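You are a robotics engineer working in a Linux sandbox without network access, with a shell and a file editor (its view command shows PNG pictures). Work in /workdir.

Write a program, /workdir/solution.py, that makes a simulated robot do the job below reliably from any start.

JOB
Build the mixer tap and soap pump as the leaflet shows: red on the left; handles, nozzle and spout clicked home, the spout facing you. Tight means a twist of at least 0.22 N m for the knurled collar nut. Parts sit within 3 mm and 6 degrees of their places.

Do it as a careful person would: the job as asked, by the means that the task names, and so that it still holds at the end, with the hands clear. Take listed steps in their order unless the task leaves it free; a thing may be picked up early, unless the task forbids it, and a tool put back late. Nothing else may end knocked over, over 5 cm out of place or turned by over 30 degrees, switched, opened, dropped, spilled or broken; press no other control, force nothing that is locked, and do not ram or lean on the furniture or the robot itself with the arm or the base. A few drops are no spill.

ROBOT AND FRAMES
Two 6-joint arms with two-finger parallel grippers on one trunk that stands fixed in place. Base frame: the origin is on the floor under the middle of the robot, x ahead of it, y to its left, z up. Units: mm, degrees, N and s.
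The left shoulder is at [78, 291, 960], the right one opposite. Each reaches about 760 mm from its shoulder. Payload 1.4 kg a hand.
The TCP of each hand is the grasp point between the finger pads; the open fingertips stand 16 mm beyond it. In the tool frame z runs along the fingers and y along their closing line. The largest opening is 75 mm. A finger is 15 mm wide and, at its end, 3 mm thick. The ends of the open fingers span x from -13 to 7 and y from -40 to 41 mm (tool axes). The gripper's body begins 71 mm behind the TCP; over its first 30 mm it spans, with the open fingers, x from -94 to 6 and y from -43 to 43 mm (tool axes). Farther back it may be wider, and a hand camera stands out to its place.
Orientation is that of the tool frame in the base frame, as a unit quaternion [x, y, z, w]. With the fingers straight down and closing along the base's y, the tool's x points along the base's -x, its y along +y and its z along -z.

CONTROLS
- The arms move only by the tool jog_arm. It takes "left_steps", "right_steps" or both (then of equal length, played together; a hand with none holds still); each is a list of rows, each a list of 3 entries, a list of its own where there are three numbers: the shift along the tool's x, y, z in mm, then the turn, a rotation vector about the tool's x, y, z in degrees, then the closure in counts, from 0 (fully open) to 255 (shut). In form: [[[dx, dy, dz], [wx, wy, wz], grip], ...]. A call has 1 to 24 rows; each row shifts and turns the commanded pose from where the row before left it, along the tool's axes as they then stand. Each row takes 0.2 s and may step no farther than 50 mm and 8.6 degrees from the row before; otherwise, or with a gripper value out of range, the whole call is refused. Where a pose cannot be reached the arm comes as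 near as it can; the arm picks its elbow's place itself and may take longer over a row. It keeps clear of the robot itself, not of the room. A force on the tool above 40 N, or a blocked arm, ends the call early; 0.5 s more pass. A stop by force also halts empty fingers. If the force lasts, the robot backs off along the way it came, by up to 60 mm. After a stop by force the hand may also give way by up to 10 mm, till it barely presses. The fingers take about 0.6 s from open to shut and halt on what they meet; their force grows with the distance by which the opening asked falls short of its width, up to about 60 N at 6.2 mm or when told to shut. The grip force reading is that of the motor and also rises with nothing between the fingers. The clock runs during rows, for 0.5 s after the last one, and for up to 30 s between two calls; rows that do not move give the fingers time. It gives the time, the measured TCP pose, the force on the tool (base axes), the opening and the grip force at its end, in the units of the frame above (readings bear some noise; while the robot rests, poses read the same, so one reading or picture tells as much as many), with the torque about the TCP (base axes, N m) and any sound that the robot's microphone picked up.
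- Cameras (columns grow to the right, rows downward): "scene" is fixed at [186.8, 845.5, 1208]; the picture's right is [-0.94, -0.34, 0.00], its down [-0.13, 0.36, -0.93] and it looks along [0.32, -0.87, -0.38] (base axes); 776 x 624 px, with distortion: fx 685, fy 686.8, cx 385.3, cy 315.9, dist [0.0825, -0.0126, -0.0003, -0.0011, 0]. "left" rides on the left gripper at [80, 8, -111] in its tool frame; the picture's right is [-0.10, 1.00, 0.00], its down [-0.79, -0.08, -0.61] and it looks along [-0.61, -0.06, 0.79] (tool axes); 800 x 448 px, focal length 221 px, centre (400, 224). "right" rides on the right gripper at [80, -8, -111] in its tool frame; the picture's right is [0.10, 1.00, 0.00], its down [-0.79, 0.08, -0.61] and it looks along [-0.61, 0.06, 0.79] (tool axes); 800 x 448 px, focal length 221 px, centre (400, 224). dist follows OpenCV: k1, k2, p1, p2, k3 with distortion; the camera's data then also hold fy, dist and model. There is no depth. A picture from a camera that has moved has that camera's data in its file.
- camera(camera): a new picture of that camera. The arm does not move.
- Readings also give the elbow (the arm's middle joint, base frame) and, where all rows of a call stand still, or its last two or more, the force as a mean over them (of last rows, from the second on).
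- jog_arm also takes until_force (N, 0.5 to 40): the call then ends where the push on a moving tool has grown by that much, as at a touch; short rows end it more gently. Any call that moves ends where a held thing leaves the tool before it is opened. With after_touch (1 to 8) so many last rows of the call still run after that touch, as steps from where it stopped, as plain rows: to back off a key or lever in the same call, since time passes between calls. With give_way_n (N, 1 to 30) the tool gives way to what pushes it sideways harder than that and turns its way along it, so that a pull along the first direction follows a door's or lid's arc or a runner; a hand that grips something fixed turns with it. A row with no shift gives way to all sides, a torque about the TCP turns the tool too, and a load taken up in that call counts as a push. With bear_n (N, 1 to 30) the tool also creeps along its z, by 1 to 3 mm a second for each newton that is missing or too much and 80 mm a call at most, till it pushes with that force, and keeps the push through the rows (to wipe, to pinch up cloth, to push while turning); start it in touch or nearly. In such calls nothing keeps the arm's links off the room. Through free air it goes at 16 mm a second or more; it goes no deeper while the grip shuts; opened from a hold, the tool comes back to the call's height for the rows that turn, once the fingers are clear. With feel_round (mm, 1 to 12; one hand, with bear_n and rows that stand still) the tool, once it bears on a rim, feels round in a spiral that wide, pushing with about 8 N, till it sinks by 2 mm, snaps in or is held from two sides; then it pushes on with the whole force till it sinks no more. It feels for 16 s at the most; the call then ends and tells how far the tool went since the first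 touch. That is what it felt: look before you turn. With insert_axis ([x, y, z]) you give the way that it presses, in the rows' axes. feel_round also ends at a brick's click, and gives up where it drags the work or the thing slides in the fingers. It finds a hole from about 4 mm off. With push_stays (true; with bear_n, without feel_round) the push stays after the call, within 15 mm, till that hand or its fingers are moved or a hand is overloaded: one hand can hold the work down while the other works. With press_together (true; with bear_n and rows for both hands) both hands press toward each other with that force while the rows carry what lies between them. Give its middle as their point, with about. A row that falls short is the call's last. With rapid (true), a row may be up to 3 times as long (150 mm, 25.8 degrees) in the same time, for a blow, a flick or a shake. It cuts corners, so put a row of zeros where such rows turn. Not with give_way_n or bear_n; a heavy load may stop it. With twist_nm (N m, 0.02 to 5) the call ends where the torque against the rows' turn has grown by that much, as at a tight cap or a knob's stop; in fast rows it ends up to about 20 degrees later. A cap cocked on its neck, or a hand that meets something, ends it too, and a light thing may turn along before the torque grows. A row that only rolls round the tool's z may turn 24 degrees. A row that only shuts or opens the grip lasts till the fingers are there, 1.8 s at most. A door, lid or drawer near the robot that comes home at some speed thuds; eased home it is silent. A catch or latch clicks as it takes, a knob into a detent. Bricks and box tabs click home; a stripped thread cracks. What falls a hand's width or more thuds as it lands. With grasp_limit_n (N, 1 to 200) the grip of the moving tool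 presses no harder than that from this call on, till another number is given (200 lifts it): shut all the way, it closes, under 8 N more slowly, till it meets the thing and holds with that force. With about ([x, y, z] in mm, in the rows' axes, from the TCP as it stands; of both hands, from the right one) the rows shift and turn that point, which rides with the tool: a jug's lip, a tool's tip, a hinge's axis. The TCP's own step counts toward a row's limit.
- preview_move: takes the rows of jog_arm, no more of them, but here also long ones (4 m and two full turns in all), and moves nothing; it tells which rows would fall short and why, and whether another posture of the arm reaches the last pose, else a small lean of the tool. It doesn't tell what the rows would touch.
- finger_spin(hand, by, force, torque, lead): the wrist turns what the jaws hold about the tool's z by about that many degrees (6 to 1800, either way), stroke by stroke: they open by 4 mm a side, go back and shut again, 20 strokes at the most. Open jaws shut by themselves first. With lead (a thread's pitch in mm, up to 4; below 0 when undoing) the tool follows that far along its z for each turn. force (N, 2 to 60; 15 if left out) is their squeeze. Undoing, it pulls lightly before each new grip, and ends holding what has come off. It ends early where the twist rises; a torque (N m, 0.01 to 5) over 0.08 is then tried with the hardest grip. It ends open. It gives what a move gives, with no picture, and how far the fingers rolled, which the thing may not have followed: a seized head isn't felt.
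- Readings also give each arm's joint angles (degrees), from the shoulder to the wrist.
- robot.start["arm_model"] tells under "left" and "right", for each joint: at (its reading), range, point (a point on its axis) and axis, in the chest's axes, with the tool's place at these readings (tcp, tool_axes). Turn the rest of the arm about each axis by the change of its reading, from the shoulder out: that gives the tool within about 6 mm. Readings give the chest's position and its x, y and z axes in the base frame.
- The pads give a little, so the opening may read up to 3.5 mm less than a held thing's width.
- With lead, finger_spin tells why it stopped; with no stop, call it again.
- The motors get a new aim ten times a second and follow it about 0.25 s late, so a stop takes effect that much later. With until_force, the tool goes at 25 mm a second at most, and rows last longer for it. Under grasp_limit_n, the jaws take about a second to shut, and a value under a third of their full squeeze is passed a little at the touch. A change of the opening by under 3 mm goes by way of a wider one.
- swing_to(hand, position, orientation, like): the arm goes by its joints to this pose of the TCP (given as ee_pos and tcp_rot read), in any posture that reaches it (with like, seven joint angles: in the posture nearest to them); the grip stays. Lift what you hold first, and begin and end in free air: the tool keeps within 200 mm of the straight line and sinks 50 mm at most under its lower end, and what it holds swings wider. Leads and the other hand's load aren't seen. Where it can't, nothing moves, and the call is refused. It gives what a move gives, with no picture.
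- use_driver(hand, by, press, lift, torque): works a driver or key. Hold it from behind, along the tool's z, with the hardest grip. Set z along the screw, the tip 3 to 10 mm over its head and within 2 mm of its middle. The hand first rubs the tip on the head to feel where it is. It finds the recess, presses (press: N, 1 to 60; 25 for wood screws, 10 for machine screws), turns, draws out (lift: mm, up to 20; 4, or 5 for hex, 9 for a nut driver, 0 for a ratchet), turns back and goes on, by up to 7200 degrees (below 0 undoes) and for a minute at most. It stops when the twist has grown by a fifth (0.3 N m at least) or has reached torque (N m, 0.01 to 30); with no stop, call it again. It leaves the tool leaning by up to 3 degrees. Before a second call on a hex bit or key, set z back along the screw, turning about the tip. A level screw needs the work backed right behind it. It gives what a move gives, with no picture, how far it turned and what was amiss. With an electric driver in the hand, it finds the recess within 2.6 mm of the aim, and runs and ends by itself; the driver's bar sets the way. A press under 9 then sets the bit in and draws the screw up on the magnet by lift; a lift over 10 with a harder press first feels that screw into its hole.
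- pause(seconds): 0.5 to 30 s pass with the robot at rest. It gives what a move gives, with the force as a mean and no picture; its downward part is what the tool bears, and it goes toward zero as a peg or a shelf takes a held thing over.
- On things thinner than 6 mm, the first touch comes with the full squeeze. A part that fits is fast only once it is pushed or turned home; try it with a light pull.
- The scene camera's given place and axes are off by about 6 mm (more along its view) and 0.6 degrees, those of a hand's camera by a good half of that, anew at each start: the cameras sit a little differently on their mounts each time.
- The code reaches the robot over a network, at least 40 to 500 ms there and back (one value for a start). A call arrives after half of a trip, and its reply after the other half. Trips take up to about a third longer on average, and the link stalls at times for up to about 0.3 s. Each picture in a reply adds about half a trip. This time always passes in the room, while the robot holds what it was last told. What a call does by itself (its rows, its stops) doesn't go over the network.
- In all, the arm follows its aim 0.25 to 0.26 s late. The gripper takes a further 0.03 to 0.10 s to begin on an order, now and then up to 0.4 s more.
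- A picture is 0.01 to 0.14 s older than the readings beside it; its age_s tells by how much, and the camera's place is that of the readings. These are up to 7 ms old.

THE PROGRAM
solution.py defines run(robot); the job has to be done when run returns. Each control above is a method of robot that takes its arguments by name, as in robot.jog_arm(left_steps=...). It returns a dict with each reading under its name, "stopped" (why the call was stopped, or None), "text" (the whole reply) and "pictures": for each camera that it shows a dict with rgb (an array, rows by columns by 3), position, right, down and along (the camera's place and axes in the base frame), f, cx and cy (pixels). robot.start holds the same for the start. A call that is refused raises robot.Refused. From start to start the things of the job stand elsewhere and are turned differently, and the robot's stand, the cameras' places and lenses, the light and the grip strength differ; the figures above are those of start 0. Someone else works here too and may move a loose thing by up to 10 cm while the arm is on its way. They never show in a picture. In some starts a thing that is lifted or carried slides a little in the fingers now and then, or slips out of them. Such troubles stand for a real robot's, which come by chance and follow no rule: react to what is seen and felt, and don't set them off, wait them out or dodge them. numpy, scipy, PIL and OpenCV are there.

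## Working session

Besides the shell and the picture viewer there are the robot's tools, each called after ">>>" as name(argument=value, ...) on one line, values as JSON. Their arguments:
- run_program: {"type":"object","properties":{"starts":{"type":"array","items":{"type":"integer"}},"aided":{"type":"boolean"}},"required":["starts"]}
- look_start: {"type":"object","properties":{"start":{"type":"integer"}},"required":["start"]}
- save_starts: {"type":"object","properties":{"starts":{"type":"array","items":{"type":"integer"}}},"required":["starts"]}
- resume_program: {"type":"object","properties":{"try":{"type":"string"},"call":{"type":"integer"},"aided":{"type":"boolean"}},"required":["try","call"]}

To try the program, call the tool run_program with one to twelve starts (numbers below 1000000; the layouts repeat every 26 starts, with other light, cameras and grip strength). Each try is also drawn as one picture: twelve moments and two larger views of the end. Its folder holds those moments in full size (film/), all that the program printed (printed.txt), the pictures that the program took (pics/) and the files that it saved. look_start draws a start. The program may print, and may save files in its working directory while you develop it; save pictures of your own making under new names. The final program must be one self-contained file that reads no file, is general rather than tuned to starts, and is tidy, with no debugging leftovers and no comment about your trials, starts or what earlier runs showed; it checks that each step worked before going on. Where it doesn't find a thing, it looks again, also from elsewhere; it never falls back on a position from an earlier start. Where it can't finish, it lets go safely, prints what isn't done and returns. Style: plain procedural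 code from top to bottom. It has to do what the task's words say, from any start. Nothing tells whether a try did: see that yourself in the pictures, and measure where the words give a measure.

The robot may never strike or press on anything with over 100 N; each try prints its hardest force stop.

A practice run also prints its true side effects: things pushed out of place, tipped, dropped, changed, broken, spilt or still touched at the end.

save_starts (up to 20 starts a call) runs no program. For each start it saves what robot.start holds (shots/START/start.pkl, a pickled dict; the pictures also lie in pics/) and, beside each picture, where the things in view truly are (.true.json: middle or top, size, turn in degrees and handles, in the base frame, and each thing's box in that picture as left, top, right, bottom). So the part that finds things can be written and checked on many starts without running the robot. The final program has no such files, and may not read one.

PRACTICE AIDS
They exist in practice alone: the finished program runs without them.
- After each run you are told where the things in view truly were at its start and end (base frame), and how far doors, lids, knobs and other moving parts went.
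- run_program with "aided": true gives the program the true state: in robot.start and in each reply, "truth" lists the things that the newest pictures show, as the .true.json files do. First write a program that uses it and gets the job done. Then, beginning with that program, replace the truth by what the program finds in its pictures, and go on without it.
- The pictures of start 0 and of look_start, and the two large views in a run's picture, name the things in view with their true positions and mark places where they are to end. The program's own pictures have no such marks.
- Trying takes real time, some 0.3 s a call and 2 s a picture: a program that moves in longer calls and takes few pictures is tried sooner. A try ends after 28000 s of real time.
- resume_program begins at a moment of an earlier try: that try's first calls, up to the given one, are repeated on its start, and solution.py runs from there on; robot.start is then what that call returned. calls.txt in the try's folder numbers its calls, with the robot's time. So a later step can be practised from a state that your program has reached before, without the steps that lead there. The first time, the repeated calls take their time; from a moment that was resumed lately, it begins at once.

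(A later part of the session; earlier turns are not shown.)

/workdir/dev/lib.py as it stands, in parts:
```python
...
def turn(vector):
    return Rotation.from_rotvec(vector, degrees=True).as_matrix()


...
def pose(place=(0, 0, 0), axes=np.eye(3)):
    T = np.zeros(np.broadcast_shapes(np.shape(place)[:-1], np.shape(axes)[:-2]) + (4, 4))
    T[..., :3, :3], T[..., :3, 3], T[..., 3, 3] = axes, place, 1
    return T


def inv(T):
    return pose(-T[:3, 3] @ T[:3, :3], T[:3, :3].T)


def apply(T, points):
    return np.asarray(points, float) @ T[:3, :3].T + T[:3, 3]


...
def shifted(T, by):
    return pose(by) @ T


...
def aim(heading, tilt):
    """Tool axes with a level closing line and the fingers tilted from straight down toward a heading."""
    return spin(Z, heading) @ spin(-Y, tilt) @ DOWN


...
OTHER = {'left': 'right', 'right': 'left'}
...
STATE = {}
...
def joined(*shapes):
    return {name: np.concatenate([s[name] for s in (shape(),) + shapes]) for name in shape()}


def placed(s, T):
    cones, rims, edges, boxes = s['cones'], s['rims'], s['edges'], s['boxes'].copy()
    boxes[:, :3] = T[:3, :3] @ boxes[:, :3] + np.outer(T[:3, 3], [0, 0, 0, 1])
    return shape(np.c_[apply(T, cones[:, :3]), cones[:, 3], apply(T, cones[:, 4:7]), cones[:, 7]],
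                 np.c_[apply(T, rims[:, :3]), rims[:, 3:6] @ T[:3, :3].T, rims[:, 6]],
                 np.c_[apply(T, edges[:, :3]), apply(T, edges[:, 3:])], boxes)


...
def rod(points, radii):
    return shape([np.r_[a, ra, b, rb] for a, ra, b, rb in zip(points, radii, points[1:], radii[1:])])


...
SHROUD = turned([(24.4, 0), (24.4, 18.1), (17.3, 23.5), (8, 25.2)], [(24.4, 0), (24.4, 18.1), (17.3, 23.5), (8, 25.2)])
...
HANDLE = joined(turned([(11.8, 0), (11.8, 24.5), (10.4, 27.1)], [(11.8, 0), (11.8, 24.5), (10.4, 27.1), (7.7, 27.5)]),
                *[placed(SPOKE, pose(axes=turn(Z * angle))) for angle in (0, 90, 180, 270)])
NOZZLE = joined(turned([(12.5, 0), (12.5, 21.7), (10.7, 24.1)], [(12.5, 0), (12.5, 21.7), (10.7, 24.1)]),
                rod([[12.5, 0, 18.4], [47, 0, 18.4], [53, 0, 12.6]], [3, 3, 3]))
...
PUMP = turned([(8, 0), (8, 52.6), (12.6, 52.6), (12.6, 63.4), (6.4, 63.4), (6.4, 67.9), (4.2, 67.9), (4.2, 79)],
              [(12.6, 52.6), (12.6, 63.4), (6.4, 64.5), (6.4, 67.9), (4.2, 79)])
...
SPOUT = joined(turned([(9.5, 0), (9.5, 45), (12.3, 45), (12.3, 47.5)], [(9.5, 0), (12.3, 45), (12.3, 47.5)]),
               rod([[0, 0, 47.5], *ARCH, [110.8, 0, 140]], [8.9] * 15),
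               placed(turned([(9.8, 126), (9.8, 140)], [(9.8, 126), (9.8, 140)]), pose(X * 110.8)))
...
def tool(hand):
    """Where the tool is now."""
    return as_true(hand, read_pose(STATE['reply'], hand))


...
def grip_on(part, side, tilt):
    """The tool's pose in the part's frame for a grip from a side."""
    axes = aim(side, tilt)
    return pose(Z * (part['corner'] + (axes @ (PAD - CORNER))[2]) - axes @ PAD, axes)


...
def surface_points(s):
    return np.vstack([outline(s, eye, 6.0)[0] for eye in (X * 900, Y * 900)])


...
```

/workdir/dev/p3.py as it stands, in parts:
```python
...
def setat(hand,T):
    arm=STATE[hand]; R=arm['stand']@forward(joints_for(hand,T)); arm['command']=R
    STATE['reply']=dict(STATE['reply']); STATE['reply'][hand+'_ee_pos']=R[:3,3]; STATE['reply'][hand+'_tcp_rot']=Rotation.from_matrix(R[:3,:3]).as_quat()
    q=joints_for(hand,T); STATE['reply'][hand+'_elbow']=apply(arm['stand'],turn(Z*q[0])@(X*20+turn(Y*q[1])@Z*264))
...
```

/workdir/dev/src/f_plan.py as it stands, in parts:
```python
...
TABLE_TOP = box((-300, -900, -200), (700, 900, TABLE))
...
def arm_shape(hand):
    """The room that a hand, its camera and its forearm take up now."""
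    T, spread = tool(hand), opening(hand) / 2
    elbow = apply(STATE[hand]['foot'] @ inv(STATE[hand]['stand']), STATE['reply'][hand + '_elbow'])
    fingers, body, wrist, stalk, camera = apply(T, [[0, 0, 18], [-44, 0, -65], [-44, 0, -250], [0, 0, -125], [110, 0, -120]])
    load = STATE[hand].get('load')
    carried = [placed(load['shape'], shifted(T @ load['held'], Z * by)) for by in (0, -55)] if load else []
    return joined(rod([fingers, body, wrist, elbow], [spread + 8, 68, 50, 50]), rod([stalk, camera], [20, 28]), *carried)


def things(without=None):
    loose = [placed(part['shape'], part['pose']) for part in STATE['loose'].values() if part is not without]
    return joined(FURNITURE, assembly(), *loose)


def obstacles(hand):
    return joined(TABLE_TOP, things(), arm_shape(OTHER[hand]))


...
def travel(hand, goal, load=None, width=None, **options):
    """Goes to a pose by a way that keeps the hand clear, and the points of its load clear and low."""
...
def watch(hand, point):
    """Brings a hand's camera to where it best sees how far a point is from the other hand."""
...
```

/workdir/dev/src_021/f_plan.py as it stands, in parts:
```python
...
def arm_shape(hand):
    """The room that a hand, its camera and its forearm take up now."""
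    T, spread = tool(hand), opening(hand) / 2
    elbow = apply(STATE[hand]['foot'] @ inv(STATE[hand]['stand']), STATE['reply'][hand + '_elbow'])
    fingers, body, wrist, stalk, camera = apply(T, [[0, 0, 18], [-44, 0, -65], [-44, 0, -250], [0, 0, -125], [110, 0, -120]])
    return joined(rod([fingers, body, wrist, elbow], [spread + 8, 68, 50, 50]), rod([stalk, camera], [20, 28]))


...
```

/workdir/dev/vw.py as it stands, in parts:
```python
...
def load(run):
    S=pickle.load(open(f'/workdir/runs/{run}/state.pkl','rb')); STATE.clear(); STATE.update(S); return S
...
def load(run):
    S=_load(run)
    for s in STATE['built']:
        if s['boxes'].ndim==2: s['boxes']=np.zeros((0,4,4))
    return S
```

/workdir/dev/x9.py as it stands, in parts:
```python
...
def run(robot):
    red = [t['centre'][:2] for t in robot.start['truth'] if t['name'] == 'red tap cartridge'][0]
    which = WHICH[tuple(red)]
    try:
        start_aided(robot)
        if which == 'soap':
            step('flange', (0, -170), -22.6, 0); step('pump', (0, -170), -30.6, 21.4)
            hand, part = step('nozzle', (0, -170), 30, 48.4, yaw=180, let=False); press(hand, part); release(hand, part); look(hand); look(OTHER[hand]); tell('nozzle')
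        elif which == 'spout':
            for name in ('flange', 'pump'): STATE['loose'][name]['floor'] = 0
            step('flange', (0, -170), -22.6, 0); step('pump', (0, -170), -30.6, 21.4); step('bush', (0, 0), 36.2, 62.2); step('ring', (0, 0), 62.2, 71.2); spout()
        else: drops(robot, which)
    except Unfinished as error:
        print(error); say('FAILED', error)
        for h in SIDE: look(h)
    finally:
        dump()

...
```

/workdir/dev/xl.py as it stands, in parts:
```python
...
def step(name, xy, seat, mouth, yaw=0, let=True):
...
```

View /workdir/pics/a.png

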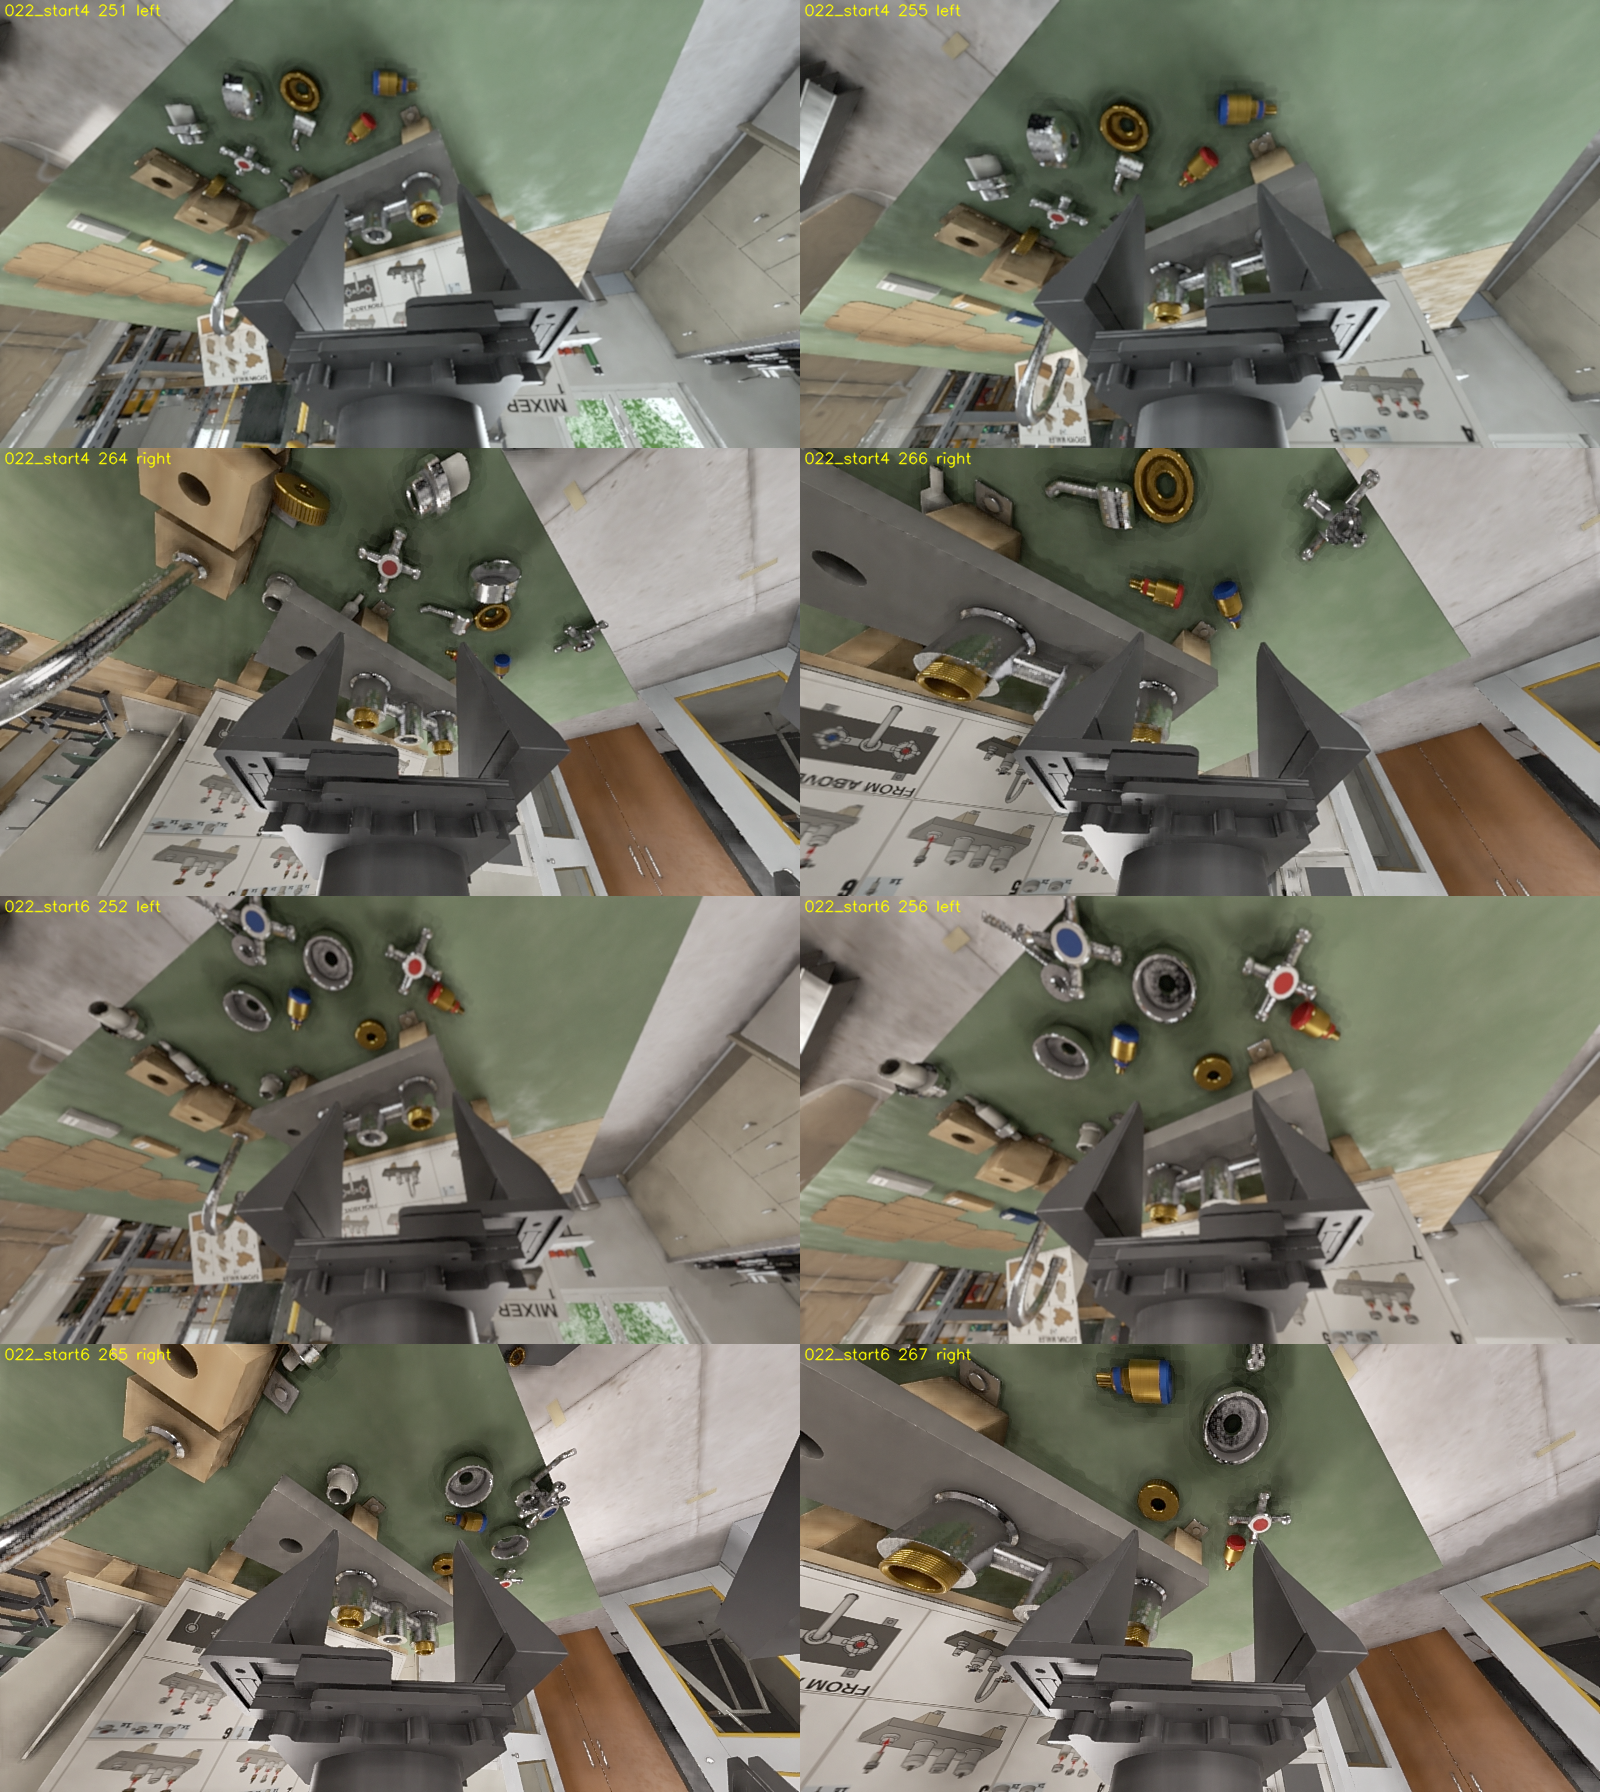

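```bash
cd /workdir/dev; python3 - <<'E'
p='src/f_plan.py'; s=open(p).read()
s=s.replace('''    load = STATE[hand].get('load')
    carried = [placed(load['shape'], shifted(T @ load['held'], Z * by)) for by in (0, -55)] if load else []
    return joined(rod([fingers, body, wrist, elbow], [spread + 8, 68, 50, 50]), rod([stalk, camera], [20, 28]), *carried)
''','''    return joined(rod([fingers, body, wrist, elbow], [spread + 8, 68, 50, 50]), rod([stalk, camera], [20, 28]))
''')
s=s.replace('''    return joined(TABLE_TOP, things(), arm_shape(OTHER[hand]))
''','''    load = STATE[OTHER[hand]].get('load')
    carried = [placed(load['shape'], shifted(tool(OTHER[hand]) @ load['held'], Z * by)) for by in (0, -55) if load]
    return joined(TABLE_TOP, things(), arm_shape(OTHER[hand]), *carried)
''')
open(p,'w').write(s)
s=open('x9.py').read()
s=s.replace("step('flange', (0, -170), -22.6, 0); step('pump', (0, -170), -30.6, 21.4); step('bush'","del STATE['loose']['pump']; STATE['loose']['p'] = dict(shape=placed(PUMP, pose((-100, -290, -57))), pose=np.eye(4)); step('bush'")
open('x9.py','w').write(s)
E
python3 build.py xlib.py x9.py; (echo "from lib import *"; cat xlib.py) > xl.py; cat > p4.py <<'E'
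exec(open('p3.py').read().split("setat('left'")[0])
setat('left',STATE['left']['foot'] @ pose((190, 70, 50), aim(20, 15)))
p=STATE['loose'].pop('spout'); g=grip_on(p,-100,62); p['held']=inv(g); STATE['right']['load']=p
STATE['built']+= [placed(HANDLE,pose((0,y,76))) for y in (75,-75)]+[placed(SHROUD,pose((0,y,50))) for y in (75,-75)]+[placed(NOZZLE,pose((0,-170,30),turn(Z*180)))]
setat('right',pose((-26,-290,3),turn(Z*70))@g); STATE['reply']['right_gripper_width']=17
travel('right',pose((0,0,96),turn(Z*180))@g,load=apply(p['held'],surface_points(SPOUT)[::3]))
setat('right',pose((0,0,96),turn(Z*180))@g)
watch('left',np.array([0,0,89.]))
E
python3 p4.py
```

```text
   travel [ -2.11 -11.94 200.4 ] (16, array([17., 32.]), np.float64(17.0), np.float64(200.0))
[[-39, -265, 114], [-52, -245, 120], [-69, -225, 121], [-82, -205, 117], [-90, -185, 113], [-97, -166, 110], [-100, -147, 111], [-93, -129, 117], [-80, -113, 123], [-73, -95, 129], [-71, -77, 136], [-64, -59, 147], [-46, -43, 168], [-24, -28, 189], [-2, -12, 200]]
   watch 1.09 [-174.27   63.43  149.26]
   travel [-50.27 120.53 139.7 ] (19, array([44., 27.]), np.float64(27.0), np.float64(215.0))
[[-277, 342, 211], [-250, 316, 203], [-223, 290, 194], [-197, 264, 186], [-170, 238, 177], [-144, 212, 169], [-117, 186, 161], [-90, 160, 152], [-64, 134, 144], [-50, 121, 140]]
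```

```bash
cd /workdir/dev; wc -l src/*.py xlib.py x8.py x9.py; cat x9.py; cat xlib.py
```

```text
  152 src/a_geometry.py
  187 src/b_shapes.py
   42 src/b_tparts.py
  139 src/c_vision.py
   79 src/d_motion.py
   20 src/dbg.py
  131 src/e_calibrate.py
  150 src/f_plan.py
  288 src/g_handle.py
   54 xlib.py
   96 x8.py
   92 x9.py
 1430 total


def press(hand, part, limit=14):
    for _ in range(9):
        move(hand, shifted(commanded(hand), -Z * 2.5), mm=1.5, still=2); tell(part['kind'])
        if push_of(hand)[2] > limit: break
    ease_off(hand); tell(part['kind'])


def spout():
    hand, part = 'right', STATE['loose']['spout']; STATE['tag'] = 'spout'; say('STEP spout')
    go_home('left'); part['lift'] = 4
    pick(hand, part, grip_on(part, 0, 45)); tell('spout')
    T = commanded(hand); axis = part['pose'][:3, 3]; by = 70 - heading_of(part['pose'][:3, 0])
    jog(hand, [swung(T, axis, a) for a in np.linspace(0, by, 20)[1:]] + [shifted(swung(T, axis, by), -Z * 3)], still=2); tell('spout')
    part['pose'] = swung(part['pose'], axis, by); STATE[hand]['load'] = None; STATE['loose']['spout'] = part
    jog(hand, [], grip=closure(45), still=3); move(hand, shifted(commanded(hand), np.cross(tool(hand)[:3, 1], Z) * -50), mm=12, still=2); look(hand); tell('spout')
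    mark('turned')
    part['lift'] = 62; grip = grip_on(part, -100, 62); goal = part['pose'] @ grip
    back = np.cross(goal[:3, 1], Z) * -1
    travel(hand, shifted(goal, back * 55), grip=closure(45), width=45, still=2)
    for far in (25, 0):
        view = look(hand); T, score = locate(view, part, 8); say('   locate', gap(part['pose'], T), score); part['pose'] = T
        move(hand, shifted(T @ grip, back * far) @ inv(tool(hand)) @ commanded(hand), mm=12, still=2)
    look(hand); shut(hand); part['held'] = inv(tool(hand)) @ part['pose']; part['held'][1, 3] = 0
    del STATE['loose']['spout']; STATE[hand]['load'] = part
    move(hand, shifted(commanded(hand), Z * 62), mm=12); tell('spout')
    goal = pose((0, 0, 79.3), turn(Z * 180))
    carry(hand, part, shifted(goal, Z * 17)); watch('left', goal[:3, 3] + Z * 10)
    settle(hand, shifted(goal, Z * 7) @ inv(part['held'])); mark('spout_over')
    for attempt in range(6):
        now = measure_held(hand, part)[0]; miss = gap(goal, now); say('   miss', miss); tell('spout')
        if attempt and np.hypot(*miss[3:5]) < 0.7 and np.hypot(*miss[:2]) < 1: break
        settle(hand, now @ nudge((1 if attempt < 2 else 0.7) * gap(now, goal)) @ inv(now) @ commanded(hand))
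    left = lower(hand, now[2, 3] - 31); say('   BASE', 31 + left); press(hand, part); STATE[hand]['load'] = None
    jog(hand, [], grip=closure(45), still=3); move(hand, shifted(commanded(hand), np.cross(tool(hand)[:3, 1], Z) * -50), mm=12, still=2); look(hand); look('left'); tell('spout')


def drops(robot, mode):
    rng = np.random.default_rng(mode)
    spots = [(-150 - 45 * (i % 2), y) for i, y in enumerate(np.linspace(-190, 110, 13))]
    names = ['flange', 'pump', 'bush', 'ring', 'nozzle', 'nut', 'red handle', 'shroud', 'nut2', 'red cartridge', 'shroud2', 'blue handle', 'blue cartridge']
    for name, (x, y) in zip(names, spots):
        try:
            part = STATE['loose'][name]; STATE['tag'] = name; say('STEP', name)
            hand = 'right' if part['pose'][1, 3] < -100 else 'left'
            table = grip_table(hand, part, part['pose'], part['lift'] + 15)
            value, grip, _ = best_grip(part, table, table, np.eye(4))
            if value == -np.inf: continue
            pick(hand, part, grip)
            want = [0, 110, 170][mode]; options = []
            for h, t, r in grid(np.arange(-60, 61, 30), np.arange(-40, 91, 10), np.arange(-180, 180, 30)):
                R = aim(outward(hand, (x, y)) + h, t) @ turn(Z * r); P = R @ part['held'][:3, :3]
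                T = pose((x, y, TABLE + (150 if mode == 0 else 125)), R)
                if reachable(hand, T, 35) and clearance(hand, [T], 75, joined(TABLE_TOP, things())) > 15: options.append((abs(np.degrees(np.arccos(P[2, 2])) - want) + abs(h) / 30 + abs(r) / 60, T))
            miss, T = min(options, key=lambda o: o[0])
            travel(hand, T, load=apply(part['held'], surface_points(part['shape'])[::3])); say('   miss', miss)
            STATE[hand]['load'] = None
            jog(hand, [shifted(T, Y * SIDE[hand] * 15 * i + Z * 2 * i) for i in range(1, 5)], grip=0, still=8)
            travel(hand, pose((x + 20, y, 110), aim(outward(hand, (x, y)), 10)), still=2); look(hand)
            for t in STATE['reply'].get('truth', []):
                if part['kind'] in t['name'] and 'centre' in t: say('      TRUTH', x, y, t['name'], np.array(t['centre']) - O, 'tilt', t.get('tilt'), 'yaw', t.get('yaw'), np.array(t['foot_top_z']) - O[2])
            if name == 'nozzle': go_home(hand)
        except Unfinished as error:
            say('FAILED', error); STATE[hand]['load'] = None
    go_home('left'); STATE['tag'] = 'after'
    for hand in SIDE:
        for x, y, z, heading, tilt in [(-130, 100, 150, 0, 15), (-130, -100, 150, 0, 15), (-150, 0, 110, -30, 10), (-150, -150, 90, 20, 15), (-130, 50, 60, 0, 10), (-130, -80, 50, 0, 10)]:
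            T = pose((x, y, z), aim(outward(hand, (x, y)) * 0.7 + heading, tilt))
            if reachable(hand, T): travel(hand, T, still=2); look(hand)
        go_home(hand)


def run(robot):
    red = [t['centre'][:2] for t in robot.start['truth'] if t['name'] == 'red tap cartridge'][0]
    which = WHICH[tuple(red)]
    try:
        start_aided(robot)
        if which == 'soap':
            step('flange', (0, -170), -22.6, 0); step('pump', (0, -170), -30.6, 21.4)
            hand, part = step('nozzle', (0, -170), 30, 48.4, yaw=180, let=False); press(hand, part); release(hand, part); look(hand); look(OTHER[hand]); tell('nozzle')
        elif which == 'spout':
            for name in ('flange', 'pump'): STATE['loose'][name]['floor'] = 0
            del STATE['loose']['pump']; STATE['loose']['p'] = dict(shape=placed(PUMP, pose((-100, -290, -57))), pose=np.eye(4)); step('bush', (0, 0), 36.2, 62.2); step('ring', (0, 0), 62.2, 71.2); spout()
        else: drops(robot, which)
    except Unfinished as error:
        print(error); say('FAILED', error)
        for h in SIDE: look(h)
    finally:
        dump()

WHICH = {(323.0, 335.0): 0, (343.0, 328.0): 1, (422.0, 376.0): 2, (396.0, 209.0): 'soap', (359.0, 356.0): 'spout'}


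O = np.array([540, 15, 795.])
def from_truth(truth):
    for k, t in truth.items():
        if k[0] == 'soap pump flange': O[1] = t['centre'][1] + 290
    for k, t in truth.items():
        kind = k[0].split()[-1]
        c = np.array(t['centre']) - O; c[2] = t['foot_top_z'][0] - O[2]; yaw = t['yaw'] - 90
        if kind == 'nozzle': c = c - turn(Z * yaw) @ X * 21.5
        if kind in KINDS and kind != 'spout':
            name = k[0].split()[0] + ' ' + kind if kind in ('cartridge', 'handle') else kind
            while name in STATE['loose']: name += '2'
            STATE['loose'][name] = dict(KINDS[kind], kind=kind, name=name, floor=c[2] + {'flange': 22.8, 'pump': 52.6}.get(kind, 0), pose=pose(c, turn(Z * yaw)))
    STATE['loose']['rack'] = dict(shape=RACK, pose=pose((-100, -290, TABLE)))
    STATE['loose']['spout'] = dict(KINDS['spout'], kind='spout', name='spout', floor=-14, pose=pose((-24, -292, -59), turn(Z * -40)))


def step(name, xy, seat, mouth, yaw=0, let=True):
    part = STATE['loose'][name]; STATE['tag'] = name; say('STEP', name)
    goal = pose((*xy, seat), turn(Z * yaw))
    hand, place = fetch(part, shifted(goal, Z * 3), mouth - seat + 25)
    now = bring(hand, part, place, mouth); tell(part['kind']); STATE['part'] = part; STATE['now'] = now; mark(name.replace(' ', '_'))
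    left = lower(hand, now[2, 3] - seat); say('   BASE', round(seat + left, 1)); tell(part['kind'])
    part['pose'] = pose((*xy, seat), place[:3, :3])
    if let:
        ease_off(hand); release(hand, part); look(hand); tell(part['kind'])
        STATE['built'].append(placed(part['shape'], goal)); mark(name.replace(' ', '_') + '_done')
    return hand, part


SURVEY = {'left': [(-130, 200, 150, 0, 15), (0, 230, 130, -10, 30), (-150, 40, 150, 30, 15), (-20, 330, 130, -45, 30)],
          'right': [(-130, -330, 180, 0, 15), (-60, -430, 120, -10, 20), (-160, -130, 150, -30, 15), (-150, -420, 140, 40, 15)]}
def start_aided(robot):
    set_up(robot)
    truth = {}
    def collect(r):
        for t in r.get('truth', []):
            if 'centre' in t: truth[t['name'], tuple(t['centre'])] = t
    collect(robot.start)
    for h in SIDE: park(h)
    for h in SIDE:
        STATE['tag'] = 'cal'; calibrate(h); collect(STATE['reply']); STATE['tag'] = 'survey'
        move(h, shifted(tool(h), Z * 70 - X * 110))
        for x, y, z, heading, tilt in SURVEY[h]:
            T = pose((x, y, z), aim(heading, tilt))
            if reachable(h, T): move(h, T, still=2); look(h); collect(STATE['reply'])
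        park(h)
    from_truth(truth); STATE['truth'] = truth; mark('calibrated')


def tell(name):
    for t in STATE['reply'].get('truth', []):
        if name in t['name'] and 'centre' in t and min(np.hypot(*(np.array(t['centre']) - O - tool(h)[:3, 3])[:2]) for h in SIDE) < 90: say('      TRUTH', t['name'], np.array(t['centre']) - O, 'tilt', t.get('tilt'), 'yaw', t.get('yaw'), np.array(t['foot_top_z']) - O[2])
```

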